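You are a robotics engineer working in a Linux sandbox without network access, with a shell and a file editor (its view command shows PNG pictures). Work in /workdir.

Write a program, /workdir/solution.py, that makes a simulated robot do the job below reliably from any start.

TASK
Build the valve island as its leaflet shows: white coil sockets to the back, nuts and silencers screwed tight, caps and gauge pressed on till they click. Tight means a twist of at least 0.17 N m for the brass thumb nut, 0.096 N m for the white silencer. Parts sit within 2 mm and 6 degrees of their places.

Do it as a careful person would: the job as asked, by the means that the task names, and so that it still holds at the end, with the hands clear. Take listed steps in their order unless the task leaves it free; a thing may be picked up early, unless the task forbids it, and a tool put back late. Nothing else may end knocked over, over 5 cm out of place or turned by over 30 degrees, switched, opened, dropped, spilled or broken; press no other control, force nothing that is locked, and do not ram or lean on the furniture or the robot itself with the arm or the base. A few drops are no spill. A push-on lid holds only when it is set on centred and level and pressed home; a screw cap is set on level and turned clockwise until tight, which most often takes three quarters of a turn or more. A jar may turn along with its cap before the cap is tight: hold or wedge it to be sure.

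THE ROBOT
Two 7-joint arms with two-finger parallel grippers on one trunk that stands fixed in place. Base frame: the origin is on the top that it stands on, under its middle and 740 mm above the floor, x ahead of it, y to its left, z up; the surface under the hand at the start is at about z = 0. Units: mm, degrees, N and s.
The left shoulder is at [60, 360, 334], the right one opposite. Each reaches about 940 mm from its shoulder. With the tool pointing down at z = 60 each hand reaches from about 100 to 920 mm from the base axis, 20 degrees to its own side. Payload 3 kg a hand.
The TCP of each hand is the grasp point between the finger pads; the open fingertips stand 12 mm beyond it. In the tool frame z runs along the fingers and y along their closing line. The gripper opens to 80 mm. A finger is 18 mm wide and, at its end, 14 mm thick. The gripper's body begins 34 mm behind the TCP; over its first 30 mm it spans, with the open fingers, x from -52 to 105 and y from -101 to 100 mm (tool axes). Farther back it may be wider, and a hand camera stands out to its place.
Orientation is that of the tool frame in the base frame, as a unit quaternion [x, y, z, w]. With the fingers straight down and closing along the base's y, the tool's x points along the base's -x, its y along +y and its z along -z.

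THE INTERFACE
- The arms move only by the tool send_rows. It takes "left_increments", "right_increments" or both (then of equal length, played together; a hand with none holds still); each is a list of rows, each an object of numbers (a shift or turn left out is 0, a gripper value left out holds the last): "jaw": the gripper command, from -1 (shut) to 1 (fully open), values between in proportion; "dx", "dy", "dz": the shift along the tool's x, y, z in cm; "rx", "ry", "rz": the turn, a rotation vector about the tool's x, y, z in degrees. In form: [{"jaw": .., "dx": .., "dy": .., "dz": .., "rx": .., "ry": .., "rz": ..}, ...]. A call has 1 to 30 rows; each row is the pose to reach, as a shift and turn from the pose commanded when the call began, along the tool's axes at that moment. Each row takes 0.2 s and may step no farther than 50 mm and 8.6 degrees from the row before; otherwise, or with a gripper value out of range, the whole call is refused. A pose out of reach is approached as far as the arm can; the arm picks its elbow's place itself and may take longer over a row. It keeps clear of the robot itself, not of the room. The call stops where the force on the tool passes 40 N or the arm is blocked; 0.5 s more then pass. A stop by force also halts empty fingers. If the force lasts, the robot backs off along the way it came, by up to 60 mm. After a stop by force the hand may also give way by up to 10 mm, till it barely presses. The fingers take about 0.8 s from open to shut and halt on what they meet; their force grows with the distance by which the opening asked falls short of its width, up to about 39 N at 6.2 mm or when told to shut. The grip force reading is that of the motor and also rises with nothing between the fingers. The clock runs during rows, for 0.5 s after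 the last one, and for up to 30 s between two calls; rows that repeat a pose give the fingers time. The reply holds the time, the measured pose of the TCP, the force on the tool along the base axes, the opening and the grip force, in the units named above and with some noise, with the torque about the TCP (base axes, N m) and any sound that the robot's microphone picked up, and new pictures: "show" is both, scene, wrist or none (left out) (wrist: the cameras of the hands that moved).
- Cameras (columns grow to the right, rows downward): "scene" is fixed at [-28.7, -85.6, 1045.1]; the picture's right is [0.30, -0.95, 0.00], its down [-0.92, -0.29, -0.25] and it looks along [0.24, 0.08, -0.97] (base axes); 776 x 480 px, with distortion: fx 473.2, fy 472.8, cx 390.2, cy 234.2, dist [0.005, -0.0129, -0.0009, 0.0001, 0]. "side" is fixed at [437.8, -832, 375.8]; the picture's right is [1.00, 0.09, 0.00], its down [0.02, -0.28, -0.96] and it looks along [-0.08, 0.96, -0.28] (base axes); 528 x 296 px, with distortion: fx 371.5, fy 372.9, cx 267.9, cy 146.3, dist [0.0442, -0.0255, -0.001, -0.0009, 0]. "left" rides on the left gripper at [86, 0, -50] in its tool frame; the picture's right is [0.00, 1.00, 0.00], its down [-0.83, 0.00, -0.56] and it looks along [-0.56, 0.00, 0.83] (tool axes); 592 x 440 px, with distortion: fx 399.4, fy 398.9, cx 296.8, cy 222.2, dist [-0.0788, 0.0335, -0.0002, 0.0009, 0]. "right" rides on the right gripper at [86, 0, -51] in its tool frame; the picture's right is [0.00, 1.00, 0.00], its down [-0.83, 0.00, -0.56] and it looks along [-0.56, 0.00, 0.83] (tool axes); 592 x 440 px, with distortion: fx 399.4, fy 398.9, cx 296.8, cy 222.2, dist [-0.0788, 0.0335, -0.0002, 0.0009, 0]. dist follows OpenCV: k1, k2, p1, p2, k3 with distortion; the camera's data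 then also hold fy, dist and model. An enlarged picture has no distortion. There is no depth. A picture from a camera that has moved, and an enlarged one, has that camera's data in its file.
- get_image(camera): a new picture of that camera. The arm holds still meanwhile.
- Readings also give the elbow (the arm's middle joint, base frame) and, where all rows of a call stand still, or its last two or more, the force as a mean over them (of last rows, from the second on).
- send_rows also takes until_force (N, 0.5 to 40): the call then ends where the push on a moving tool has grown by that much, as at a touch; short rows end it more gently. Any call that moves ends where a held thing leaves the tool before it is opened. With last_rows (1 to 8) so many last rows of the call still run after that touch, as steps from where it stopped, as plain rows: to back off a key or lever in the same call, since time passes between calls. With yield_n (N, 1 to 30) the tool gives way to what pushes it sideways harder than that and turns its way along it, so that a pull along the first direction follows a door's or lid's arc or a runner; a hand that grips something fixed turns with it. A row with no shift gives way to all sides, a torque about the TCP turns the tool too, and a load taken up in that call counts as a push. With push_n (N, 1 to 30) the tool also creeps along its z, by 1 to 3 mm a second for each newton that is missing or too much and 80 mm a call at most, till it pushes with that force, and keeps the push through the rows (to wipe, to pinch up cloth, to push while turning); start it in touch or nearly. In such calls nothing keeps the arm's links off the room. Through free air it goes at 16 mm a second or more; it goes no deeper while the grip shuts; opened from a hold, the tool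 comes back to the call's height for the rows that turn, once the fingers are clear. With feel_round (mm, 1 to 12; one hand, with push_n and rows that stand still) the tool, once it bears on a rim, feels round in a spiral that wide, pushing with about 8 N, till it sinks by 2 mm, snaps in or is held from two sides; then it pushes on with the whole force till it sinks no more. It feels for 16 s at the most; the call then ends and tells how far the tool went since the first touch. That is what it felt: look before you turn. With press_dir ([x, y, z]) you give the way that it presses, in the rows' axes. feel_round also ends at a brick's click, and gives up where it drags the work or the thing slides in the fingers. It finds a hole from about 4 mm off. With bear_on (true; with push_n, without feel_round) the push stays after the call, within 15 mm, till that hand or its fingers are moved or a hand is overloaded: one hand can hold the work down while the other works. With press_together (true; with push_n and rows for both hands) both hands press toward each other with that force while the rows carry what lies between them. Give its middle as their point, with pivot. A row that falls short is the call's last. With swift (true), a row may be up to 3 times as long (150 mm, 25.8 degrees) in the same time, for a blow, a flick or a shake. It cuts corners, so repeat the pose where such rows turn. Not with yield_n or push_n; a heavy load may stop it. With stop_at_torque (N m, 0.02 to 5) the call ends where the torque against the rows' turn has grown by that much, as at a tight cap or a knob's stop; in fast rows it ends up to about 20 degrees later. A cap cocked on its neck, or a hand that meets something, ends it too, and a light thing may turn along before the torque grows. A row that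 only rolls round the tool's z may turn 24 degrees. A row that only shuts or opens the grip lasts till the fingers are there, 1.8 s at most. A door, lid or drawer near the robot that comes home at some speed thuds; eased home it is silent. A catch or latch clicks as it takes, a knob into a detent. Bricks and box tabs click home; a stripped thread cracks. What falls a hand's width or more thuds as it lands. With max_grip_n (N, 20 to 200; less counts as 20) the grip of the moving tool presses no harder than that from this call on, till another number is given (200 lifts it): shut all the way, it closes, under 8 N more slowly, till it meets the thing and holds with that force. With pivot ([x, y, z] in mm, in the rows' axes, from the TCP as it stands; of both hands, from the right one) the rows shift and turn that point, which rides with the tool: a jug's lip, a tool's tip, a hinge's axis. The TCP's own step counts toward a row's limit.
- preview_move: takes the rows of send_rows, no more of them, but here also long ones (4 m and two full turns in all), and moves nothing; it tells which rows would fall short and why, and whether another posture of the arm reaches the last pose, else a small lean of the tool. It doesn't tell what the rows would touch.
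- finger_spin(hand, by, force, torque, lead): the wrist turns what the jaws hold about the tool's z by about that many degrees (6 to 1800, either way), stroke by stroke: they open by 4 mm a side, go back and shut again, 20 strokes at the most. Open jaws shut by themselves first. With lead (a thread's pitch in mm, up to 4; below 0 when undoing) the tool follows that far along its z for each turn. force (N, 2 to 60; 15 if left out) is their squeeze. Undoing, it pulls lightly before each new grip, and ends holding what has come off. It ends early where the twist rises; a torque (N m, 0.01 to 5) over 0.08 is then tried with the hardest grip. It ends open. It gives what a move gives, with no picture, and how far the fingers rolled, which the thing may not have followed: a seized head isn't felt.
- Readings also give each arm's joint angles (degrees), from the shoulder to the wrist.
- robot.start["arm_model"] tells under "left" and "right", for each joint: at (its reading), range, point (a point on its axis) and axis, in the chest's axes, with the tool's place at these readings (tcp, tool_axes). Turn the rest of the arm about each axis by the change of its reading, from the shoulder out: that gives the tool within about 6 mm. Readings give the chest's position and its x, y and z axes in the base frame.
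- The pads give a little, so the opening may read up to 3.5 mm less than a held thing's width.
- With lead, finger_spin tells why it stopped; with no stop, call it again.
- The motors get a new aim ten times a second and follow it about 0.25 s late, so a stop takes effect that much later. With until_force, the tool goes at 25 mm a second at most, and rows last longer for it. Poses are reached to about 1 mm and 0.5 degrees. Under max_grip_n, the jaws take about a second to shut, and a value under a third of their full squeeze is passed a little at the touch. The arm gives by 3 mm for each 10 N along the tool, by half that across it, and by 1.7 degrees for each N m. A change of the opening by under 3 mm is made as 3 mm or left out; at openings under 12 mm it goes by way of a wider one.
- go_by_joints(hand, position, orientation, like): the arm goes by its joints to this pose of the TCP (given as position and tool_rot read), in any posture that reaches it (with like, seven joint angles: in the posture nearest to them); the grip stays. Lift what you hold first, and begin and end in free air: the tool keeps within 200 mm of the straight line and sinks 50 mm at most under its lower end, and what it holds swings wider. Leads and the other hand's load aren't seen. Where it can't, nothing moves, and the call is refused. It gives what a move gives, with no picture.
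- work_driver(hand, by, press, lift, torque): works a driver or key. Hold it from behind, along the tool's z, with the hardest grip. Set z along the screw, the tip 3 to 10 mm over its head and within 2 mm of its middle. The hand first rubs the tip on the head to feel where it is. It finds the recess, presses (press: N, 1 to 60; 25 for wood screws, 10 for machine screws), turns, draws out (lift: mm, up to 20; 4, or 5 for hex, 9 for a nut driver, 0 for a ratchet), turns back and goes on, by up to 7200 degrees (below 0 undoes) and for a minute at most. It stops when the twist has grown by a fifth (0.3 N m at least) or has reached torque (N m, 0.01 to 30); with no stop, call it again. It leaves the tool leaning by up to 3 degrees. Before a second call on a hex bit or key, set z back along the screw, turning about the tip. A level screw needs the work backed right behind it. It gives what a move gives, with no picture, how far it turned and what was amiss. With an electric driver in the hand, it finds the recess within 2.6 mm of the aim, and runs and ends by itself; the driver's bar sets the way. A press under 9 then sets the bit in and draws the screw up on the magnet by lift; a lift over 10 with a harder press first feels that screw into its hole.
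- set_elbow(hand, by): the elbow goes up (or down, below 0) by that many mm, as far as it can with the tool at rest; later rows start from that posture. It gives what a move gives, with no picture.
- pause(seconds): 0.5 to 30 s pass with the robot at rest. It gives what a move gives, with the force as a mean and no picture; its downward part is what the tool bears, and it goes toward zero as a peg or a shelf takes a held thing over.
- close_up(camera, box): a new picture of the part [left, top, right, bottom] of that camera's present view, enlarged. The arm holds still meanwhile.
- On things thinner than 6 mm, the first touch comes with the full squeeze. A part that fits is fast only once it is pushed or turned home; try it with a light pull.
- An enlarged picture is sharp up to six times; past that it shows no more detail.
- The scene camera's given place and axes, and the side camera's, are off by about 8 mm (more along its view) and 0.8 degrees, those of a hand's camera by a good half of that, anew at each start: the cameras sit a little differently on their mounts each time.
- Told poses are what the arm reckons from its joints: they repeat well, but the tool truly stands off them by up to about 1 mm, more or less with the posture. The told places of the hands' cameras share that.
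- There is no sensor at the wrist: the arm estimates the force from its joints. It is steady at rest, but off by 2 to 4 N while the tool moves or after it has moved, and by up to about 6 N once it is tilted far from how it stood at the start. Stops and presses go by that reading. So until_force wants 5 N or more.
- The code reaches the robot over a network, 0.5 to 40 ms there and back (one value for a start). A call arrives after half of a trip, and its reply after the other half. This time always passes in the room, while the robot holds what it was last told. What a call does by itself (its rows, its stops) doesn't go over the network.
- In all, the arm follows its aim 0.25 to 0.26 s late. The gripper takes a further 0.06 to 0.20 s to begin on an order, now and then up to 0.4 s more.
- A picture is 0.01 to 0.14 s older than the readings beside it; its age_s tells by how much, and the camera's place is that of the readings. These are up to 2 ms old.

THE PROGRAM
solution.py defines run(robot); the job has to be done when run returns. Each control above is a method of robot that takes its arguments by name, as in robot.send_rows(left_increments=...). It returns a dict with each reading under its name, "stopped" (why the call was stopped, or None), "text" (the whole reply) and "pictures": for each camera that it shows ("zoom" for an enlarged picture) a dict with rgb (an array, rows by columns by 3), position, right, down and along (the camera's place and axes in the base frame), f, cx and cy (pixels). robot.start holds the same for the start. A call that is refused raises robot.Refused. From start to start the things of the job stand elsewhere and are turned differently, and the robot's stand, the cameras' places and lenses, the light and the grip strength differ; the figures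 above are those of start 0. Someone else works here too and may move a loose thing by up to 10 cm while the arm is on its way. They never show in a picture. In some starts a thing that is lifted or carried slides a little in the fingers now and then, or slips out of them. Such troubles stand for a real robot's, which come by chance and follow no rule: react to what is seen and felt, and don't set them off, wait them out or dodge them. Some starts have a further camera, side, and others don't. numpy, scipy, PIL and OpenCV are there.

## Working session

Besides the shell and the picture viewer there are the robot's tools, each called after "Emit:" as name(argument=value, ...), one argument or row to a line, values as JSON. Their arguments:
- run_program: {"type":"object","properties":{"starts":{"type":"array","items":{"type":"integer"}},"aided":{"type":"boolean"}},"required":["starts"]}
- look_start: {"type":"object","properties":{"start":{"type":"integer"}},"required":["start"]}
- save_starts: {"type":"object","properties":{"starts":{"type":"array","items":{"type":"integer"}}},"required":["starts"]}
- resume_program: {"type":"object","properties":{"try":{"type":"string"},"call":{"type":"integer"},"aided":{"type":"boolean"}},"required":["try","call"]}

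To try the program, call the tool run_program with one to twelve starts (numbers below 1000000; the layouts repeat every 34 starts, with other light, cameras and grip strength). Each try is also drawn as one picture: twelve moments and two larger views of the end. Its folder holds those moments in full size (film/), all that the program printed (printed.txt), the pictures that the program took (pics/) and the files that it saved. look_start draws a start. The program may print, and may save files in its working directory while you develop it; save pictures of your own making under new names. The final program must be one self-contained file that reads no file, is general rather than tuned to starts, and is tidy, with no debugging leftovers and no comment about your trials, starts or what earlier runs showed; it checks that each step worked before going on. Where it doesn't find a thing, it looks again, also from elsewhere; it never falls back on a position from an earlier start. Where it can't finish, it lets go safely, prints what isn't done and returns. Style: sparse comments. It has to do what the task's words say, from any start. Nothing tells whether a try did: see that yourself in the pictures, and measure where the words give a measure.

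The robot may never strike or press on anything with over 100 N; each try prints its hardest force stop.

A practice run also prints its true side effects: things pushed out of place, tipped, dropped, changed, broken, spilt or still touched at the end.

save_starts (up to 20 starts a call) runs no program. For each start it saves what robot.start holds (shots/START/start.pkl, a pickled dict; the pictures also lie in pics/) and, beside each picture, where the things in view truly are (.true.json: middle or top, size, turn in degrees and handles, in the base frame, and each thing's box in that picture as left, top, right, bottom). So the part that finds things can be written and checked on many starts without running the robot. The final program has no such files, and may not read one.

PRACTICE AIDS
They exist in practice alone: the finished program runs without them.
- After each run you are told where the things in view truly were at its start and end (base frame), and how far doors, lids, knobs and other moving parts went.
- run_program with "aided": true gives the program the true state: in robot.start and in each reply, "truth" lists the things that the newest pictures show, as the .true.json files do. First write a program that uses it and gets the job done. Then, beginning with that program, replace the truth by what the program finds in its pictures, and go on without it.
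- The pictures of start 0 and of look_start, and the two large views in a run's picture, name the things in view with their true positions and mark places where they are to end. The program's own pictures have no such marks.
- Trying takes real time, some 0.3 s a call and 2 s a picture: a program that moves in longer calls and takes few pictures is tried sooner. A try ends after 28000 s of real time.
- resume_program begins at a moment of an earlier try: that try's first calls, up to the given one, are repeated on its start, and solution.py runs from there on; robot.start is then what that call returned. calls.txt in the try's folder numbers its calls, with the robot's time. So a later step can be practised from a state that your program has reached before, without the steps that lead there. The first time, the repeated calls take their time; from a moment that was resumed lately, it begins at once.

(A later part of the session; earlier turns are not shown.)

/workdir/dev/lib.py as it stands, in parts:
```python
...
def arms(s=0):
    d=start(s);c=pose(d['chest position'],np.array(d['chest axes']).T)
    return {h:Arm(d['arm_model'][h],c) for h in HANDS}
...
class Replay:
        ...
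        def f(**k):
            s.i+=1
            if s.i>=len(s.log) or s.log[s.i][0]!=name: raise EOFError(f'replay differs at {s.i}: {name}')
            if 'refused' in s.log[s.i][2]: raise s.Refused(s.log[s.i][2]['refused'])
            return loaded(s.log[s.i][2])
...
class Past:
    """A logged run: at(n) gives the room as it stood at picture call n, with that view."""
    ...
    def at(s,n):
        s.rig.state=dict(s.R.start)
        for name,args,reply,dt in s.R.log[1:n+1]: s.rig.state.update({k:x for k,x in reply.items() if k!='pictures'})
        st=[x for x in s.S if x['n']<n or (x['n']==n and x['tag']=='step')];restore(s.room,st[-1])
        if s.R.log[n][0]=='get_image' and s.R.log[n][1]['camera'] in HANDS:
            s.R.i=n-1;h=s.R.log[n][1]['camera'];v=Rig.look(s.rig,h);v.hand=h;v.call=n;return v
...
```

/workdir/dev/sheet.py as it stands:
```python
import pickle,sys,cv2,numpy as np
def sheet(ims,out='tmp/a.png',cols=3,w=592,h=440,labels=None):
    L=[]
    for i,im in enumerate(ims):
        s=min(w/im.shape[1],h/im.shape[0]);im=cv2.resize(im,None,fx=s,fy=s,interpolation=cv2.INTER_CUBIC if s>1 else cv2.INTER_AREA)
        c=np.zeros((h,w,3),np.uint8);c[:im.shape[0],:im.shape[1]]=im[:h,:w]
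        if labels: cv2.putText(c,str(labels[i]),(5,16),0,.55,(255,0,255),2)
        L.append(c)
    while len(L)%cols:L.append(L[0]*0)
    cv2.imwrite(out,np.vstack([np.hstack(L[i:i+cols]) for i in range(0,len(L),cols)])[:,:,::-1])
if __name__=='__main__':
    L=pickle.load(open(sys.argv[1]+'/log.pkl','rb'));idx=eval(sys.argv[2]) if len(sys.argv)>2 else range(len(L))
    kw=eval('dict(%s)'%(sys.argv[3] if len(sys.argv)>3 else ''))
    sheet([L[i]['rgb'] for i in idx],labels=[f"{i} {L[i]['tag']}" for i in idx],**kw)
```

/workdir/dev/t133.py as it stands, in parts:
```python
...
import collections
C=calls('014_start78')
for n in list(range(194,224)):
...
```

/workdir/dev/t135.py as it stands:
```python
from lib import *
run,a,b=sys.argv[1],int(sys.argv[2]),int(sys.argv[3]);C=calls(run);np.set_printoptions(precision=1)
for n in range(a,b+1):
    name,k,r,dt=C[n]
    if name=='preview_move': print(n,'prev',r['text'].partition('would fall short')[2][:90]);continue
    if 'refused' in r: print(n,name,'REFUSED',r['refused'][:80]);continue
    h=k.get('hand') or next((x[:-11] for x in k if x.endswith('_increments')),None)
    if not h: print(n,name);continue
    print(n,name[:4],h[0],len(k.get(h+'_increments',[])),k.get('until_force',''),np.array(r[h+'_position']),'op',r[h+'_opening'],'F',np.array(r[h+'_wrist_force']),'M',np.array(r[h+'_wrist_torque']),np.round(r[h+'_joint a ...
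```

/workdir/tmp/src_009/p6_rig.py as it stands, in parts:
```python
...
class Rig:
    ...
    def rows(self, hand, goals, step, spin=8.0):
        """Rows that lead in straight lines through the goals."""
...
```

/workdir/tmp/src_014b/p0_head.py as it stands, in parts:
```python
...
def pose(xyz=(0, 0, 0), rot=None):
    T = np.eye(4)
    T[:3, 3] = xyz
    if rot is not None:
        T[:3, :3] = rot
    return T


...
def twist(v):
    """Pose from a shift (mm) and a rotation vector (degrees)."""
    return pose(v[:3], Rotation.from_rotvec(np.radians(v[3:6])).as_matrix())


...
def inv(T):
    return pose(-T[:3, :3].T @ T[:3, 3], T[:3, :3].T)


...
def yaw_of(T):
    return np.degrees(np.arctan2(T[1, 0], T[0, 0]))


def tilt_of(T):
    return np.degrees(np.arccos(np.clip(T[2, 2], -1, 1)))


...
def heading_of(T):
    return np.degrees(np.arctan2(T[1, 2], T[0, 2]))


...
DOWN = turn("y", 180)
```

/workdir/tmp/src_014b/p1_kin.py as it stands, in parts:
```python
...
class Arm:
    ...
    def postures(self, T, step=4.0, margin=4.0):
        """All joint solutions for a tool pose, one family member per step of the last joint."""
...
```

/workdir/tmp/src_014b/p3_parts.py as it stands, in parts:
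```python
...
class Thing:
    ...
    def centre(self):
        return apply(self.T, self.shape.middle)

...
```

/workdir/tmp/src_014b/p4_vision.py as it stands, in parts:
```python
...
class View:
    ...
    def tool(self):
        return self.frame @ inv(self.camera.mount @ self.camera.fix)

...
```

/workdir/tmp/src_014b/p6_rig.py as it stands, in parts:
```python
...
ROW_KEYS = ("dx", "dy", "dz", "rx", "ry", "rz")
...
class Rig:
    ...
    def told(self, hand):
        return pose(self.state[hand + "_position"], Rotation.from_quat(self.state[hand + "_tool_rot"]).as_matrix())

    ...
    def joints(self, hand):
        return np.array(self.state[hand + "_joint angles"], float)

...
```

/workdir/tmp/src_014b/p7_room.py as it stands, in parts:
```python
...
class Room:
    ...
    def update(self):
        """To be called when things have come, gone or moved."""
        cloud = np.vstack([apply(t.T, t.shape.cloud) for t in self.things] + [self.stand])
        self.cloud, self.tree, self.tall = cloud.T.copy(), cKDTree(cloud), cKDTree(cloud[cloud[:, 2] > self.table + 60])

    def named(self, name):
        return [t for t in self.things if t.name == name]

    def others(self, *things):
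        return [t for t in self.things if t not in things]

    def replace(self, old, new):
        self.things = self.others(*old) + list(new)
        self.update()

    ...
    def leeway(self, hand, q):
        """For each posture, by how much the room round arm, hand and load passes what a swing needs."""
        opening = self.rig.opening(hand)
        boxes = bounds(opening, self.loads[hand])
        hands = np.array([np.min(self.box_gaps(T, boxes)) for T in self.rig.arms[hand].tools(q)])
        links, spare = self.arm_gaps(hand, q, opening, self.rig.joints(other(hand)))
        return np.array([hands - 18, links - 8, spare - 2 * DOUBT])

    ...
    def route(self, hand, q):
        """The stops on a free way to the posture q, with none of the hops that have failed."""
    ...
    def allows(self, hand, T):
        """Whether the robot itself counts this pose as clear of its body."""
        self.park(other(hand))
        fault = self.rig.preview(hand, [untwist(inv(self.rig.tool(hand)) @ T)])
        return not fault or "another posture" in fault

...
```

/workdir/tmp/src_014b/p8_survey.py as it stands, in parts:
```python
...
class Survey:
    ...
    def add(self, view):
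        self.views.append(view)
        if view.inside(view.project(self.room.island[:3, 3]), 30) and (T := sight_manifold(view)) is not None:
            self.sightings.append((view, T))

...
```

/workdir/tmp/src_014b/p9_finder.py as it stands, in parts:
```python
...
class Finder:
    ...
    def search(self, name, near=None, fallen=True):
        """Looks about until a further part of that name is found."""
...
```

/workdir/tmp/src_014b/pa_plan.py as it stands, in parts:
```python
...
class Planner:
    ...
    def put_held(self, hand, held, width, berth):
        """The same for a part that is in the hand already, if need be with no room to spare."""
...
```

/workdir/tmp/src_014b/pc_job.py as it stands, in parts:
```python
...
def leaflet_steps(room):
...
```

```bash
cd /workdir/dev; sed -n 54,80p ../runs/014_start98/dbg.txt | cut -c1-170; python3 t135.py 014_start98 333 346; python3 t135.py 014_start98 430 440 | cut -c1-150
```

```text
254   drift [-0.05  0.02  0.2  -0.02]
254   verify [-0.13  0.08  0.   -0.02  0.27 -0.37] 0.8
254 STEP red valve t 323.7
325  plan left at [103. 590.  34.] tilt 0 slant 10 10 w 9 23 lift 0.0 0.0 cost 22.96 to manifold   red valve
336   confirm [-0.34 -0.    0.02] 0.8
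339   TROUBLE there is no free way for the arm
421  plan left at [103. 590.  34.] tilt 0 slant 10 10 w 9 23 lift 0.0 0.0 cost 23.56 to manifold   red valve
433   confirm [-0.03 -1.81  0.49] 0.61
436   TROUBLE there is no free way for the arm
512  plan left at [104. 592.  34.] tilt 0 slant 30 30 w 9 23 lift 0.0 0.0 cost 24.03 to manifold   red valve
513   TROUBLE there is no free way for the arm
591  plan left at [104. 592.  34.] tilt 0 slant 10 10 w 9 23 lift 0.0 0.0 cost 25.36 to manifold   red valve
596   confirm [ 0.71 -0.9  -0.46] 0.51
599   TROUBLE there is no free way for the arm
669  plan left at [104. 593.  34.] tilt 0 slant 10 10 w 9 23 lift 0.0 0.0 cost 25.21 to manifold   red valve
675   confirm [-1.15 -0.73  0.54] 0.76
678   TROUBLE there is no free way for the arm
736  plan left at [105. 593.  34.] tilt 0 slant 10 10 w 9 23 lift 0.0 0.0 cost 22.33 to manifold   red valve
737   TROUBLE there is no free way for the arm
794  plan left at [105. 593.  34.] tilt 0 slant 20 20 w 9 23 lift 0.0 0.0 cost 23.85 to manifold   red valve
795   TROUBLE there is no free way for the arm
861  plan left at [105. 593.  34.] tilt 0 slant 30 30 w 9 23 lift 0.0 0.0 cost 26.3 to manifold   red valve
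870   confirm [-1.35 -0.14  0.54] 0.69
881   in_hand [-0.1   0.09 -0.07 -0.8  -0.08  0.96] 0.5 op [8.5, 23.3]
881   drift [-0.13 -0.08 -0.05 -0.06]
883   peck -0.31
886   drift [0.01 0.24 0.27 0.02]
333 go_b l 0  [ 96.9 579.1 142.9] op 23.3 F [2.4 0.2 0.8] M [0.1 0.3 0.1] [-121   -7   21  162 -150  -26   72] 
334 prev 
335 send l 1  [ 91.6 576.7 124.1] op 23.3 F [-0.7 -0.9 -0.1] M [ 0.2 -0.2  0.2] [-122   -3   19  162 -150  -22   69] 
336 get_image
337 send l 26 9.0 [ 96.7 578.5  49.4] op 23.3 F [ 1.1 -2.6  2.8] M [0.2 0.  0.3] [-135   15   28  163 -140   -4   52] 
338 send l 1  [ 96.7 578.5  49.4] op 8.5 F [ 0.8 -1.8  2.8] M [0.2 0.  0.3] [-135   15   28  163 -140   -4   51] 
339 send l 10  [106.1 632.4 188.7] op 8.5 F [ 0.7  0.5 -2.4] M [ 0.  -0.1 -0. ] [-122  -17   17  164 -131  -28   50] 
340 go_b l 0  [ 96.5 578.6 142.5] op 8.5 F [-0.3 -1.2 -0.1] M [ 0.2 -0.1  0.2] [-124   -7   24  162 -149  -26   70] 
341 prev 
342 send l 3  [ 96.7 578.   94.3] op 8.5 F [ 2.1 -2.1 -0.3] M [0.2 0.  0.2] [-125    4   23  162 -148  -15   66] 
343 send l 9 9.0 [ 97.3 579.1  50.4] op 8.5 F [ 1.5 -2.1 -1.8] M [0.2 0.2 0.4] [-132   15   27  162 -145   -5   59] 
344 send l 1  [ 97.2 579.   50.2] op 23.3 F [-0.4 -0.7 -0.3] M [ 0.1 -0.1  0.3] [-134   16   29  162 -146   -5   59] 
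345 send l 7  [ 92.5 577.2 125.1] op 23.3 F [ 1.2 -1.2 -0.4] M [ 0.2 -0.1  0.1] [-127   -4   26  163 -149  -22   69] 
346 send l 3  [ 92.4 577.1 142. ] op 23.3 F [ 0.5 -1.7 -0.5] M [0.1 0.  0.1] [-127   -8   26  162 -149  -26   70] 
430 go_b l 0  [ 98.2 578.5 142.9] op 23.3 F [-0.5 -1.   0.6] M [ 0.4 -0.2 -0. ] [-57  -4  -5 160 156 -27 -66] 
431 prev 
432 send l 1  [102.2 576.5 123.6] op 23.3 F [ 0.6  0.1 -0.5] M [ 0.1 -0.   0. ] [-56   0  -5 160 155 -24 -63] 
433 get_image
434 send l 26 9.0 [ 99.2 580.   50.1] op 23.3 F [ 1.9 -0.5 -0.9] M [0.  0.  0.1] [-38  16 -16 161 137  -8 -36] 
435 send l 1  [ 99.2 579.9  50. ] op 8.5 F [ 2.1 -0.4 -0.8] M [ 0.  -0.   0.1] [-38  16 -16 161 137  -8 -36] 
436 send l 10  [107.9 633.7 184.3] op 8.5 F [ 2.  -0.1 -1. ] M [ 0.1 -0.  -0. ] [-56 -13  -3 160 142 -26 -48] 
437 go_b l 0  [ 98.2 578.1 143. ] op 8.5 F [ 0.7  0.2 -1.5] M [-0.1  0.   0. ] [-50  -4 -12 160 155 -27 -65] 
438 prev 
439 send l 3  [ 98.6 580.2  94.4] op 8.5 F [ 0.   0.6 -2.9] M [ 0.  -0.1  0. ] [-49   6 -11 160 150 -18 -56] 
440 send l 9 9.0 [ 99.4 580.6  50.4] op 8.5 F [ 1.   1.3 -2.7] M [-0.2  0.   0. ] [-36  16 -18 160 143  -9 -43] 
```

```bash
cd /workdir/dev; cat > t137.py <<'E'
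from lib import *
np.set_printoptions(precision=0)
P=Past('014_start98');room=P.room;rig=P.rig
for n in (339,436,512):
    P.at(n);h='left';q=rig.joints(h);print(n,q,rig.tool(h)[:3,3],room.leeway(h,q[None]).ravel(),room.loads[h] and room.loads[h][0].name)
    print(' park',room.parking[h],room.leeway(h,np.linspace(q,room.parking[h],12)).min(0))
    print(room.leeway(h,np.linspace(q,room.parking[h],12)))
    t=time.time()
    try: print(room.route(h,room.parking[h]))
    except Trouble as e: print(e)
    print(time.time()-t)
print(rig.arms['left'].limits.T)
E
timeout 300 python3 t137.py; python3 t135.py 014_start98 862 880 | cut -c1-150
```

```text
339 [-122.  -17.   17.  164. -131.  -28.   50.] [106. 632. 189.] [ 7. 45. 46.] None
 park [ -3. -42. -10. 112.  -7. 109. -13.] [  7.   7.   7. -15. -22. -13.   7.   7.   7.   7.   7.   7.]
[[  7.   7.   7. -15. -22. -13.   7.   7.   7.   7.   7.   7.]
 [ 45.  41.  38.  36.  35.  36.  38.  41.  45.  45.  46.  48.]
 [ 46. 100. 141. 157. 171. 178. 171. 171. 180. 181. 192. 184.]]
[array([-74., -30.,  10., 152., -89.,  13.,  39.]), array([-25., -42.,   4., 141., -47.,  54.,  29.]), array([ 24., -55.,  -3., 130.,  -5.,  94.,  18.]), array([ 16., -32., -14.,  96.,  -5., 110.,  -0.]), array([  9.,  -9., -25.,  63.,  -5., 125., -19.]), array([ -3., -42., -10., 112.,  -7., 109., -13.])]
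0.09463071823120117
436 [-56. -13.  -3. 160. 142. -26. -48.] [108. 634. 185.] [ 7. 59. 65.] None
 park [ -3. -42. -10. 112.  -7. 109. -13.] [7. 7. 7. 7. 7. 7. 7. 7. 7. 7. 7. 7.]
[[  7.   7.   7.   7.   7.   7.   7.   7.   7.   7.   7.   7.]
 [ 59.  62.  59.  55.  52.  49.  47.  46.  45.  45.  46.  48.]
 [ 65. 109. 144. 162. 177. 188. 200. 210. 205. 204. 207. 184.]]
[array([-38., -22.,  -5., 144.,  92.,  19., -36.]), array([-21., -32.,  -7., 128.,  43.,  64., -25.]), array([ -3., -42., -10., 112.,  -7., 109., -13.])]
0.00566411018371582
512 [-50.  -4. -10. 159. 155. -27. -63.] [104. 578. 143.] [ 7. 57. 26.] None
 park [ -3. -42. -10. 112.  -7. 109. -13.] [7. 7. 7. 7. 7. 7. 7. 7. 7. 7. 7. 7.]
[[  7.   7.   7.   7.   7.   7.   7.   7.   7.   7.   7.   7.]
 [ 57.  63.  59.  56.  52.  50.  47.  46.  45.  45.  46.  48.]
 [ 26.  94. 127. 166. 180. 192. 203. 215. 218. 212. 210. 184.]]
[array([-35., -16., -10., 144., 101.,  18., -46.]), array([-19., -29., -10., 128.,  47.,  64., -30.]), array([ -3., -42., -10., 112.,  -7., 109., -13.])]
0.005803585052490234
[[-164.  -99. -164.    6. -164.  -33. -209.]
 [ 164.   99.  164.  174.  164.  179.  119.]]
862 send l 1  [102.9 577.1 143.3] op 22.6 F [ 1.5 -0.9 -1.3] M [ 0.1  0.  -0. ] [-20 -12 -36 165 140 -26 106] 
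863 go_b l 0  [431.2 698.4 346.1] op 22.6 F [ 1.7 -2.3  0.8] M [0.1 0.2 0.7] [-15 -22 -27 148  91  19  90] 
864 go_b l 0  [497.1 492.1 544.8] op 22.6 F [-1.9 -1.2 -1.6] M [ 0.  -0.3  0.6] [ -9 -32 -19 130  42  64  74] 
865 go_b l 0  [319.6 469.9 620.2] op 22.6 F [ 0.7  1.6 -0.2] M [ 0.  -0.1 -0. ] [ -5 -42  -9 112  -6 109  58] 
866 go_b l 0  [288.4 608.7 371.9] op 22.6 F [ 1.4  0.4 -1.8] M [-0.1 -0.1  0.1] [-47 -30  -3 140   4  84  35] 
867 go_b l 0  [ 98.9 582.3 144.4] op 22.6 F [ 1.3  0.8 -1.9] M [0.1 0.  0.2] [-91 -18   4 168  14  58  12] 
868 prev 
869 send l 2  [ 94.3 596.8 120.1] op 22.6 F [ 0.8 -0.4 -1.5] M [ 0.1 -0.2  0.2] [-91 -10   4 166  14  53  10] 
870 get_image
871 send l 26 9.0 [ 99.9 581.8  50. ] op 22.6 F [ 0.  0. -2.] M [ 0.  -0.1  0.2] [-89   5   4 167  21  37   6] 
872 send l 1  [ 99.9 581.8  50. ] op 8.5 F [-0.1 -0.2 -2.1] M [ 0.  -0.1  0.2] [-89   5   4 167  21  37   6] 
873 send l 10  [100.9 581.6 201.9] op 8.5 F [-0.7  0.3 -4.9] M [-0.1 -0.3  0.1] [-91 -29   3 166  13  71  15] 
874 go_b l 0  [202.5 547.5 201.7] op 8.5 F [-1.4  1.7 -4.1] M [-0.3 -0.1  0. ] [-46 -28  -7 165  -4  68   1] 
875 go_b l 0  [295.9 465.2 201.8] op 8.5 F [ 0.  -0.9 -1.2] M [-0.  -0.1 -0.2] [ -2 -28 -15 164 -20  66 -14] 
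876 go_b l 0  [347.6 323.3 202.6] op 8.5 F [-1.2 -1.5 -1.8] M [ 0.  -0.2 -0.1] [ 41 -27 -23 164 -36  63 -29] 
877 go_b l 0  [305.  146.3 202.1] op 8.5 F [ 2.6  0.5 -0.5] M [-0.1  0.3  0.3] [ 84 -26 -32 163 -52  60 -44] 
878 prev 
879 send l 4  [304.9 146.5 132.3] op 8.5 F [ 0.1 -1.   0.1] M [ 0.1 -0.2  0.2] [ 83 -10 -34 163 -56  44 -37] 
880 send l 7 9.0 [304.7 145.7 102. ] op 8.5 F [ 0.3 -1.4  0.3] M [ 0.1 -0.1  0.2] [ 82  -2 -34 163 -59  37 -33] 
```

```bash
cd /workdir/dev; cat > t137.py <<'E'
from lib import *
np.set_printoptions(precision=0)
P=Past('014_start98');room=P.room;rig=P.rig;room.allows=lambda h,T:True
for n in (339,436):
    P.at(n);h='left';q=rig.joints(h);part=room.named('red valve')[0]
    P.at(n-1);part=room.named('red valve')[0];held=inv(rig.tool(h))@part.T;P.at(n);part=room.named('red valve')[0];room.loads[h]=(part,held);room.replace([part],[])
    berth=[b for b in leaflet_steps(room) if b.name=='red valve'][0]
    goal,st=Planner(room).put_held(h,held,9,berth)
    print(q,room.leeway(h,q[None]).ravel(),'->',st.q,st.q_high,st.high[:3,3],room.leeway(h,st.q_high[None]).ravel())
    print(room.leeway(h,np.linspace(q,room.parking[h],12)))
    print(room.leeway(h,np.linspace(st.q_high,room.parking[h],12)))
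    t=time.time()
    try: print(room.route(h,st.q_high))
    except Trouble as e: print(e)
    print(time.time()-t)
E
timeout 300 python3 t137.py; python3 t135.py 014_start98 255 332 | cut -c1-150 | sort -k2 | uniq -c -f1 | head -30
```

```text
[-122.  -17.   17.  164. -131.  -28.   50.] [ 7. 45. 46.] -> [   2.    1.   39.  163.   -4.   26. -181.] [  16.  -22.   28.  161.   12.   49. -193.] [306. 147. 189.] [ 7. 47. 87.]
[[  7. -12. -14. -57. -73. -65. -38.   4.   7.   7.   7.   7.]
 [ 45.  41.  38.  36.  35.  36.  38.  41.  45.  45.  46.  48.]
 [ 46. 100. 141. 157. 171. 178. 171. 171. 180. 181. 192. 184.]]
[[  7.   7.   7.   7.   7.   7.   7.   7.   7.   7.   7.   7.]
 [ 47.  46.  35.  31.  34.  44.  45.  46.  46.  47.  47.  48.]
 [ 87. 109. 129. 146. 163. 180. 196. 212. 214. 214. 208. 184.]]
there is no free way for the arm
0.976752519607544
[-56. -13.  -3. 160. 142. -26. -48.] [ 7. 59. 65.] -> [-61.  31.  75. 165. -78.  20.  -1.] [-89.  52. 110. 168. -59.  47. -13.] [304. 148. 184.] [ 7. 47. 10.]
[[  7.  -6.   7.   7.   7.   7.   7.   7.   7.   7.   7.   7.]
 [ 59.  62.  59.  55.  52.  49.  47.  46.  45.  45.  46.  48.]
 [ 65. 109. 144. 162. 177. 188. 200. 210. 205. 204. 207. 184.]]
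[[  7. -22.  -5.   7.   7.   7.   7.   7.   7.   7.   7.   7.]
 [ 47.  47.  46.  46.  45.  45.  45.  46.  46.  47.  47.  48.]
 [ 10.  35.  64.  95. 121. 148. 176. 200. 224. 205. 198. 184.]]
[array([-36., -29.,   3., 133.,  85.,  21., -42.]), array([-16., -46.,   8., 105.,  29.,  67., -36.]), array([  3., -63.,  14.,  78., -28., 114., -31.]), array([-23., -27.,  48., 100., -32.,  96., -27.]), array([-48.,  10.,  83., 122., -36.,  77., -23.]), array([-74.,  47., 117., 145., -41.,  59., -19.]), array([-89.,  52., 110., 168., -59.,  47., -13.])]
0.7507472038269043
      1 332 go_b l 0  [257.5 749.9 262.7] op 23.3 F [ 1.7 -2.7  0.6] M [-0.   0.   0.2] [ -84  -19   14  154 -113    5   59] 
      1 329 go_b l 0  [313.2 286.  573.1] op 23.3 F [ 1.8 -1.3 -1.4] M [0.2 0.2 0.1] [ 22 -55  -2 130  -4  94  28] 
      1 328 go_b l 0  [388.3 398.2 679.2] op 23.3 F [-1.5 -1.  -2.1] M [ 0.2 -0.2  0.1] [ 15 -32 -13  97  -4 110   4] 
      1 331 go_b l 0  [406.5 702.9 457.6] op 23.3 F [ 0.7 -3.5  3.8] M [-0.4  0.1  0.3] [-52 -31  12 146 -77  34  50] 
      1 327 go_b l 0  [419.8 512.4 739.3] op 23.3 F [ 0.9  0.8 -0.3] M [-0.1 -0.  -0.1] [  5 -10 -22  64  -4 125 -19] 
      1 330 go_b l 0  [430.8 515.4 547.8] op 23.3 F [ 0.4 -3.1  2.8] M [-0.2 -0.   0.2] [-14 -43   5 138 -41  64  39] 
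      1 256 go_b r 0  [ 319.2 -470.3  620.2] op 23.3 F [-1.8  1.4 -0.4] M [-0.1 -0.4  0. ] [ -4 -42 -10 112  -7 109 -13] 
      1 255 go_b r 0  [ 523.2 -157.2  437.1] op 23.3 F [-0.5  1.5 -2.3] M [-0.1 -0.1  0.2] [ 25 -10   1 115  -7  75 -54] 
     24 273 prev 
      1 275 prev : row 1 (row 1: joint 1, 4 at its end (1 is at the shoulder); short by 5.0 mm and 1.0 degr
      1 278 prev : row 1 (row 1: joint 1, 7 at its end (1 is at the shoulder); short by 5.0 mm and 1.0 degr
      1 298 prev : row 1 (row 1: joint 2, 4 at its end (1 is at the shoulder); short by 131.0 mm and 34.0 d
      1 319 prev : row 1 (row 1: joint 2, 4 at its end (1 is at the shoulder); short by 146.0 mm and 38.0 d
      1 259 prev : row 1 (row 1: joint 2, 4 at its end (1 is at the shoulder); short by 161.0 mm and 50.0 d
      1 265 prev : row 1 (row 1: joint 2, 4 at its end (1 is at the shoulder); short by 172.0 mm and 26.0 d
      1 301 prev : row 1 (row 1: joint 2, 4 at its end (1 is at the shoulder); short by 176.0 mm and 48.0 d
      1 258 prev : row 1 (row 1: joint 2, 4 at its end (1 is at the shoulder); short by 193.0 mm and 56.0 d
      1 297 prev : row 1 (row 1: joint 2, 4 at its end (1 is at the shoulder); short by 212.0 mm and 51.0 d
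      1 264 prev : row 1 (row 1: joint 2, 4 at its end (1 is at the shoulder); short by 219.0 mm and 30.0 d
      1 318 prev : row 1 (row 1: joint 2, 4 at its end (1 is at the shoulder); short by 223.0 mm and 54.0 d
      1 307 prev : row 1 (row 1: joint 2, 4 at its end (1 is at the shoulder); short by 231.0 mm and 68.0 d
      1 296 prev : row 1 (row 1: joint 2, 4 at its end (1 is at the shoulder); short by 255.0 mm and 58.0 d
      1 317 prev : row 1 (row 1: joint 2, 4 at its end (1 is at the shoulder); short by 266.0 mm and 60.0 d
      1 306 prev : row 1 (row 1: joint 2, 4 at its end (1 is at the shoulder); short by 282.0 mm and 77.0 d
      1 325 prev : row 1 (row 1: joint 2, 4 at its end (1 is at the shoulder); short by 302.0 mm and 100.0 
      1 305 prev : row 1 (row 1: joint 2, 4 at its end (1 is at the shoulder); short by 318.0 mm and 82.0 d
      1 324 prev : row 1 (row 1: joint 2, 4 at its end (1 is at the shoulder); short by 350.0 mm and 106.0 
      1 323 prev : row 1 (row 1: joint 2, 4 at its end (1 is at the shoulder); short by 383.0 mm and 108.0 
      1 262 prev : row 1 (row 1: joint 2, 4 at its end (1 is at the shoulder); short by 75.0 mm and 6.0 deg
      1 268 prev : row 1 (row 1: the arm would meet the robot's body; short by 107.0 mm and 30.0 degrees; a
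```

```bash
cd /workdir/dev; cat > t138.py <<'E'
from lib import *
np.set_printoptions(precision=0)
run='014_start78';P=Past(run);C=P.R.log;rig=P.rig;room=P.room
n0=[x['n'] for x in P.S if x['tag']=='step'][4];P.at(n0);b=room.named('block')[0];print(b.centre,yaw_of(b.T),[(t.name,t.centre) for t in room.others(b) if np.linalg.norm(t.centre-b.centre)<150])
st=dict(P.R.start);seen=set()
for n,(name,k,r,dt) in enumerate(C):
    if name=='preview_move':
        h=next(x[:-11] for x in k);rows=k[h+'_increments']
        if len(rows)==1:
            T=pose(st[h+'_position'],Rotation.from_quat(st[h+'_tool_rot']).as_matrix())@twist(np.array([rows[0][x] for x in ROW_KEYS])*(10,10,10,1,1,1))
            key=(h,*T[:3,3].round(-0),round(heading_of(T)))
            if np.linalg.norm(T[:2,3]-b.centre[:2])<120 and key not in seen:
                seen.add(key);f=r['text'].partition('would fall short')[2]
                q,c,s=room.postures(h,T,-30,40)
                print(n,h[0],T[:3,3],'sl',round(tilt_of(T@DOWN)),'hd',round(heading_of(T)),'cam',round(T[2,0],1),'spare',s.max().round() if len(s) else None,'OK' if not f or 'another posture' in f else 'NO '+re.sub(r'.*?row 1: ','',f)[:70]+' | '+f[-90:])
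    elif name!='get_image' and 'refused' not in r: st.update(r)
E
timeout 300 python3 t138.py | cut -c1-230 | head -50
```

```text
[161. 301.  16.] 5.186069525998496 [('blue valve', array([244., 323.,  35.]))]
196 l [164. 285.  22.] sl 50 hd 95 cam 0.8 spare -3.0 NO the arm would meet the robot's body; short by 259.0 mm and 39.0 degree | ody; short by 259.0 mm and 39.0 degrees; no clear posture reaches the last pose from here)
197 r [163. 284.  22.] sl 50 hd 95 cam 0.8 spare -3.0 NO the arm would meet the robot's body; short by 26.0 mm and 3.0 degrees; | e from here; it does with the tool turned by [30.0, 3.0, 0.0] degrees about the base axes)
198 l [165. 284.  22.] sl 50 hd 110 cam 0.8 spare 2.0 NO the arm would meet the robot's body; short by 152.0 mm and 19.0 degree |  from here; it does with the tool turned by [-3.0, 9.0, 12.0] degrees about the base axes)
199 r [164. 284.  22.] sl 50 hd 110 cam 0.8 spare 2.0 NO the arm would meet the robot's body; short by 11.0 mm and 1.0 degrees; |  from here; it does with the tool turned by [-3.0, 9.0, 11.0] degrees about the base axes)
200 r [170. 300.  25.] sl 30 hd 170 cam -0.5 spare -4.0 NO the arm would meet the robot's body; short by 15.0 mm and 3.0 degrees; |  from here; it does with the tool turned by [-7.0, 12.0, 5.0] degrees about the base axes)
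201 r [166. 299.  25.] sl 30 hd 155 cam -0.5 spare -6.0 NO the arm would meet the robot's body; short by 15.0 mm and 2.0 degrees; |  from here; it does with the tool turned by [-4.0, 13.0, 5.0] degrees about the base axes)
202 r [178. 303.  25.] sl 30 hd -175 cam -0.5 spare 1.0 NO the arm would meet the robot's body; short by 403.0 mm and 72.0 degree |  from here; it does with the tool turned by [13.0, 1.0, -8.0] degrees about the base axes)
203 l [168. 301.  22.] sl 50 hd 170 cam 0.8 spare -4.0 NO the arm would meet the robot's body; short by 31.0 mm and 2.0 degrees; |  from here; it does with the tool turned by [-5.0, 12.0, 8.0] degrees about the base axes)
204 r [167. 300.  22.] sl 50 hd 170 cam 0.8 spare -5.0 NO the arm would meet the robot's body; short by 23.0 mm and 1.0 degrees; | e from here; it does with the tool turned by [3.0, 15.0, 0.0] degrees about the base axes)
205 l [164. 301.  22.] sl 50 hd 155 cam 0.8 spare -6.0 NO the arm would meet the robot's body; short by 31.0 mm and 3.0 degrees; |  from here; it does with the tool turned by [-2.0, 12.0, 8.0] degrees about the base axes)
206 r [163. 301.  22.] sl 50 hd 155 cam 0.8 spare -7.0 NO the arm would meet the robot's body; short by 28.0 mm and 2.0 degrees; |  from here; it does with the tool turned by [-2.0, 13.0, 8.0] degrees about the base axes)
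207 l [172. 301.  22.] sl 50 hd 170 cam 0.8 spare -1.0 NO the arm would meet the robot's body; short by 29.0 mm and 2.0 degrees; |  from here; it does with the tool turned by [-5.0, 12.0, 8.0] degrees about the base axes)
208 r [171. 300.  22.] sl 50 hd 170 cam 0.8 spare -1.0 NO the arm would meet the robot's body; short by 15.0 mm and 1.0 degrees; | e from here; it does with the tool turned by [3.0, 15.0, 0.0] degrees about the base axes)
209 l [167. 300.  22.] sl 50 hd 155 cam 0.8 spare -2.0 NO the arm would meet the robot's body; short by 31.0 mm and 3.0 degrees; |  from here; it does with the tool turned by [-2.0, 12.0, 8.0] degrees about the base axes)
210 r [166. 299.  22.] sl 50 hd 155 cam 0.8 spare -3.0 NO the arm would meet the robot's body; short by 20.0 mm and 1.0 degrees; |  from here; it does with the tool turned by [-2.0, 13.0, 8.0] degrees about the base axes)
211 r [163. 292.  26.] sl 30 hd 125 cam -0.5 spare -6.0 NO the arm would meet the robot's body; short by 15.0 mm and 2.0 degrees; | e from here; it does with the tool turned by [3.0, 14.0, 5.0] degrees about the base axes)
212 l [180. 304.  22.] sl 50 hd -175 cam 0.8 spare 5.0 OK
213 l [180. 304.  67.] sl 50 hd -175 cam 0.8 spare 2.0 NO the arm would meet the robot's body; short by 9.0 mm and 1.0 degrees;  |  from here; it does with the tool turned by [6.0, 11.0, -8.0] degrees about the base axes)
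214 r [179. 303.  22.] sl 50 hd -175 cam 0.8 spare 4.0 NO the arm would meet the robot's body; short by 3.0 mm and 0.0 degrees;  |  from here; it does with the tool turned by [6.0, 11.0, -8.0] degrees about the base axes)
215 r [164. 284.  25.] sl 30 hd 110 cam -0.5 spare -2.0 NO the arm would meet the robot's body; short by 9.0 mm and 1.0 degrees;  |  from here; it does with the tool turned by [-4.0, 12.0, 7.0] degrees about the base axes)
218 l [165. 292.  23.] sl 50 hd 125 cam 0.8 spare -2.0 NO the arm would meet the robot's body; short by 122.0 mm and 14.0 degree | e from here; it does with the tool turned by [5.0, 12.0, 8.0] degrees about the base axes)
219 r [164. 291.  23.] sl 50 hd 125 cam 0.8 spare -2.0 NO the arm would meet the robot's body; short by 17.0 mm and 1.0 degrees; | e from here; it does with the tool turned by [5.0, 12.0, 8.0] degrees about the base axes)
222 l [167. 284.  22.] sl 50 hd 125 cam 0.8 spare 4.0 NO the arm would meet the robot's body; short by 34.0 mm and 4.0 degrees; |  from here; it does with the tool turned by [-6.0, 8.0, 12.0] degrees about the base axes)
223 r [166. 283.  22.] sl 50 hd 125 cam 0.8 spare 4.0 NO the arm would meet the robot's body; short by 3.0 mm and 0.0 degrees;  |  from here; it does with the tool turned by [-6.0, 8.0, 11.0] degrees about the base axes)
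232 l [164. 284.  22.] sl 50 hd 110 cam 0.8 spare 1.0 NO the arm would meet the robot's body; short by 152.0 mm and 19.0 degree |  from here; it does with the tool turned by [-3.0, 9.0, 12.0] degrees about the base axes)
233 r [162. 283.  22.] sl 50 hd 110 cam 0.8 spare 1.0 NO the arm would meet the robot's body; short by 9.0 mm and 1.0 degrees;  |  from here; it does with the tool turned by [-3.0, 9.0, 11.0] degrees about the base axes)
234 r [169. 300.  25.] sl 30 hd 170 cam -0.5 spare -5.0 NO the arm would meet the robot's body; short by 14.0 mm and 2.0 degrees; |  from here; it does with the tool turned by [-7.0, 12.0, 5.0] degrees about the base axes)
235 r [165. 299.  25.] sl 30 hd 155 cam -0.5 spare -7.0 NO the arm would meet the robot's body; short by 14.0 mm and 2.0 degrees; |  from here; it does with the tool turned by [-4.0, 13.0, 5.0] degrees about the base axes)
236 r [177. 302.  25.] sl 30 hd -175 cam -0.5 spare -0.0 NO the arm would meet the robot's body; short by 403.0 mm and 72.0 degree |  from here; it does with the tool turned by [13.0, 1.0, -8.0] degrees about the base axes)
237 l [167. 301.  22.] sl 50 hd 170 cam 0.8 spare -5.0 NO the arm would meet the robot's body; short by 31.0 mm and 2.0 degrees; |  from here; it does with the tool turned by [-5.0, 12.0, 8.0] degrees about the base axes)
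238 r [166. 300.  22.] sl 50 hd 170 cam 0.8 spare -6.0 NO the arm would meet the robot's body; short by 23.0 mm and 1.0 degrees; | e from here; it does with the tool turned by [3.0, 15.0, 0.0] degrees about the base axes)
239 l [163. 301.  22.] sl 50 hd 155 cam 0.8 spare -7.0 NO the arm would meet the robot's body; short by 31.0 mm and 3.0 degrees; |  from here; it does with the tool turned by [-2.0, 12.0, 8.0] degrees about the base axes)
240 r [162. 300.  22.] sl 50 hd 155 cam 0.8 spare -8.0 NO the arm would meet the robot's body; short by 28.0 mm and 2.0 degrees; |  from here; it does with the tool turned by [-2.0, 12.0, 8.0] degrees about the base axes)
241 l [171. 300.  22.] sl 50 hd 170 cam 0.8 spare -2.0 NO the arm would meet the robot's body; short by 29.0 mm and 2.0 degrees; |  from here; it does with the tool turned by [-5.0, 12.0, 8.0] degrees about the base axes)
242 r [170. 300.  22.] sl 50 hd 170 cam 0.8 spare -2.0 NO the arm would meet the robot's body; short by 15.0 mm and 1.0 degrees; | e from here; it does with the tool turned by [3.0, 15.0, 0.0] degrees about the base axes)
243 l [166. 299.  22.] sl 50 hd 155 cam 0.8 spare -3.0 NO the arm would meet the robot's body; short by 31.0 mm and 3.0 degrees; |  from here; it does with the tool turned by [-2.0, 12.0, 8.0] degrees about the base axes)
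244 r [165. 299.  22.] sl 50 hd 155 cam 0.8 spare -4.0 NO the arm would meet the robot's body; short by 20.0 mm and 1.0 degrees; |  from here; it does with the tool turned by [-2.0, 12.0, 8.0] degrees about the base axes)
245 r [162. 291.  26.] sl 30 hd 125 cam -0.5 spare -6.0 NO the arm would meet the robot's body; short by 15.0 mm and 2.0 degrees; | e from here; it does with the tool turned by [3.0, 14.0, 5.0] degrees about the base axes)
246 l [179. 303.  22.] sl 50 hd -175 cam 0.8 spare 4.0 OK
247 l [179. 303.  67.] sl 50 hd -175 cam 0.8 spare 1.0 NO the arm would meet the robot's body; short by 15.0 mm and 1.0 degrees; |  from here; it does with the tool turned by [6.0, 11.0, -8.0] degrees about the base axes)
248 r [178. 303.  22.] sl 50 hd -175 cam 0.8 spare 3.0 NO the arm would meet the robot's body; short by 26.0 mm and 1.0 degrees; |  from here; it does with the tool turned by [6.0, 11.0, -8.0] degrees about the base axes)
249 r [162. 284.  25.] sl 30 hd 110 cam -0.5 spare -3.0 NO the arm would meet the robot's body; short by 9.0 mm and 1.0 degrees;  | from here; it does with the tool turned by [-9.0, 24.0, 15.0] degrees about the base axes)
250 l [163. 291.  23.] sl 50 hd 125 cam 0.8 spare -3.0 NO the arm would meet the robot's body; short by 128.0 mm and 14.0 degree | e from here; it does with the tool turned by [5.0, 12.0, 8.0] degrees about the base axes)
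251 r [162. 291.  23.] sl 50 hd 125 cam 0.8 spare -3.0 NO the arm would meet the robot's body; short by 17.0 mm and 1.0 degrees; | e from here; it does with the tool turned by [5.0, 12.0, 8.0] degrees about the base axes)
254 l [166. 283.  22.] sl 50 hd 125 cam 0.8 spare 3.0 NO the arm would meet the robot's body; short by 37.0 mm and 4.0 degrees; |  from here; it does with the tool turned by [-6.0, 8.0, 12.0] degrees about the base axes)
255 r [164. 283.  22.] sl 50 hd 125 cam 0.8 spare 3.0 NO the arm would meet the robot's body; short by 5.0 mm and 0.0 degrees;  |  from here; it does with the tool turned by [-6.0, 8.0, 11.0] degrees about the base axes)
263 l [163. 284.  22.] sl 50 hd 110 cam 0.8 spare 1.0 NO the arm would meet the robot's body; short by 153.0 mm and 20.0 degree |  from here; it does with the tool turned by [-3.0, 9.0, 12.0] degrees about the base axes)
264 r [162. 284.  22.] sl 50 hd 110 cam 0.8 spare 0.0 NO the arm would meet the robot's body; short by 11.0 mm and 1.0 degrees; |  from here; it does with the tool turned by [-3.0, 9.0, 11.0] degrees about the base axes)
266 r [177. 303.  25.] sl 30 hd -175 cam -0.5 spare -1.0 NO the arm would meet the robot's body; short by 403.0 mm and 72.0 degree |  from here; it does with the tool turned by [13.0, 1.0, -8.0] degrees about the base axes)
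```

```bash
cd /workdir/dev; cat t136.py; ls ../runs | tr '\n' ' '
```

```text
from lib import *
ims=[]
for run,ns in [('014_start97',[307,391])]:
    P=Past(run)
    for n in ns:
        n=min(P.pics,key=lambda k:abs(k-n));v=P.at(n);h=v.hand
        part,held=P.room.loads[h];hold=VALVE_HOLDS[0]
        new,sc=P.F.in_hand(v,part,held,hold)
        for H in(held,new):
            T=v.tool@H;print(n,rate([v],part.shape,T,posed(P.room.things)),untwist(inv(P.room.island)@T))
            ims.append(marked(v,part.shape,T,posed(P.room.things),450,150))
save('a',ims,4,1800)
003_start10 004_start10 005_start10 005_start22 005_start44 005_start5 006_start0 006_start12 006_start16 006_start25 006_start3 006_start4 006_start7 006_start9 007_start1 007_start17 007_start18 007_start2 007_start20 007_start6 008_start1 008_start21 008_start27 009_start0 009_start1 009_start12 009_start16 009_start17 009_start2 009_start27 009_start3 009_start4 009_start6 009_start7 009_start9 010_start34 010_start35 010_start36 010_start37 010_start38 010_start40 010_start41 010_start43 010_start46 010_start50 010_start51 010_start61 011_start39 011_start42 011_start44 011_start45 011_start47 011_start48 011_start49 011_start53 011_start55 011_start56 011_start57 011_start58 012_start39 012_start42 012_start44 012_start45 012_start47 012_start48 012_start55 012_start56 012_start57 012_start58 013_start39 013_start44 013_start57 014_start100 014_start101 014_start72 014_start78 014_start83 014_start86 014_start93 014_start94 014_start96 014_start97 014_start98 014_start99 
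```

View /workdir/tmp/a.png

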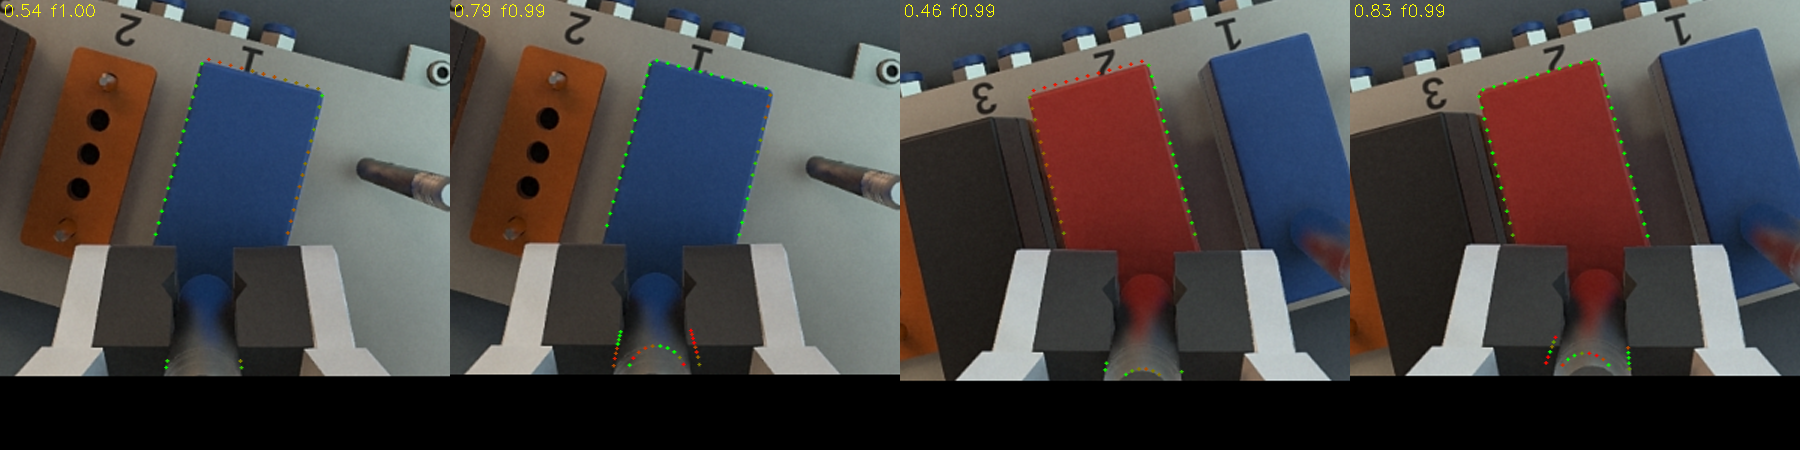

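```bash
cd /workdir/dev; cat > t139.py <<'E'
from lib import *
# all in_hand results that moved the load notably, with what followed
for d in sorted(glob.glob('../runs/01[24]_*/dbg.txt')):
    L=open(d).read().split('\n');name=None
    for i,l in enumerate(L):
        if ' plan ' in l: name=l.split()[-1];sl=re.search(r'slant (\d+)',l)[1]
        if 'in_hand' in l:
            v=np.array(re.search(r'\[(.*?)\]',l)[1].split(),float);sc=re.search(r'\] (\S+) op',l)[1]
            if np.abs(v[:3]).max()>1.6 or np.abs(v[3:5]).max()>2.5:
                nxt=next((x for x in L[i+1:i+9] if 'peck' in x or 'in_hand' in x or 'TROUBLE' in x),'')
                ver=next((x for x in L[i+1:i+14] if 'verify' in x),'')
                print(d[8:-8],l.split()[0],name,sl,v.round(1),sc,'|',' '.join(nxt.split()[1:])[:30],'|',' '.join(ver.split()[2:])[:45])
E
python3 t139.py
```

```text
014_start100 208 seal 10 [-0.2 -0.   3.7 -0.7 24.8  4.8] 0.46 | TROUBLE no way to set the seal | [-0.03 -0.54 0. -0.14 0.33 0.21] 0.96
014_start100 287 seal 10 [ 0.7  0.1 -0.9  2.6 -0.1 -0.4] 0.94 | peck 6.94 | [-0.08 -0.15 0. -0.26 -0.62 0.48] 0.97
014_start100 392 valve 0 [-0.4  0.  -1.9 -0.2  2.1 -0.8] 0.66 | peck 2.16 | [-0.45 0.2 0. -0.31 0.63 -0.62] 0.58
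014_start100 1222 gauge 10 [ 0.6  0.3  3.5 -0.2 -0.3 -0. ] 0.86 | peck 1.73 | [ 0.04 -0.11 0.97 0.18 -0.15 0. ] 0.8
014_start72 562 seal 20 [-1.4  0.1  2.7 -0.  -2.4 -0.3] 0.84 | peck 2.81 | [-0.29 -0.06 0. 0.8 -0.12 0.53] 0.94
014_start72 760 valve 10 [-0.6  0.   1.1 -1.2 -2.5 -0. ] 0.76 | peck -0.18 | [ 0. -0.48 0.75 0.22 0.01 -0.23] 0.8
014_start72 1620 gauge 0 [-0.1  0.   3.8  0.1 -0.1  0. ] 0.88 | peck 1.91 | [-0.03 -0.26 0.2 -0.04 -0.35 -0. ] 0.9
014_start83 914 gauge 30 [ 0.2 -0.   1.8  0.1  5.6  0. ] 0.53 | peck 1.49 | [-0.28 0.11 1.1 0.07 0.34 0. ] 0.88
014_start93 815 coil 0 [-0.4  0.   1.7 -0.9 -0.1  0. ] 0.75 | peck 0.34 | [ 0.27 0.04 0.93 -0.35 -1.18 0.1 ] 0.68
014_start93 1403 gauge 0 [-0.1  0.1  2.8 -0.1  0.1  0. ] 0.73 | peck 1.46 | [-0.1 -0.24 0.35 0.37 0.14 0. ] 0.83
014_start94 999 coil 0 [ 1.   0.1 -0.3 -0.4 -2.6  0.6] 0.53 | peck 0.86 | [ 0.33 0.47 0.68 -0.19 -1.99 -0.1 ] 0.64
014_start97 307 valve 40 [ 3.6  0.3 -1.7  0.7 -6.2 -0.1] 0.72 | peck None | 
014_start97 391 valve 40 [ 3.2 -0.1 -2.5 -0.8 -4.6 -1.2] 0.75 | peck None | 
014_start97 610 nut 0 [-0.6  0.  -0.2  0.5 -3.9  0.2] 0.63 | peck 6.15 | [ 0.03 -0.05 0.09 -2.07 -1.88 -0. ] 0.84
014_start97 846 silencer 10 [ 2.2  0.3 -1.5  0.   4.1  0. ] 0.6 | peck 1.45 | [ 0.26 -0.19 0. -0.45 -1.15 0. ] 0.68
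014_start98 205 block 0 [0.5 0.  0.3 0.1 3.8 0.3] 0.84 | peck 0.32 | [-0.29 0.04 0.69 -0.01 0.48 0.11] 0.67
014_start98 902 valve 0 [ 0.1 -0.1 -1.2  0.   3.6  1.5] 0.66 | peck 1.77 | [-0.4 0. 0. 0.09 0.58 0.24] 0.78
014_start98 1142 coil 0 [-0.1 -0.1  2.   0.6  1.2  0.2] 0.87 | peck -0.02 | [-0.1 0.07 1.36 -0.24 1.56 0.27] 0.7
014_start98 1514 gauge 30 [-0.8 -0.   0.4  0.2  3.4 -0.1] 0.55 | peck 2.12 | [-0.23 -0.17 0.72 0.18 0.06 0. ] 0.83
014_start99 871 silencer 10 [ 2.6  0.1 -1.5 -0.1  2.7  0.5] 0.51 | peck 1.68 | [ 0.15 -0.17 0. -0.35 -1.23 0. ] 0.63
014_start99 1018 gauge 0 [-0.1 -0.1  3.   0.2 -0.3 -0.1] 0.9 | peck 1.61 | [-0.15 0.34 0.57 0.13 0.01 -0. ] 0.87
```

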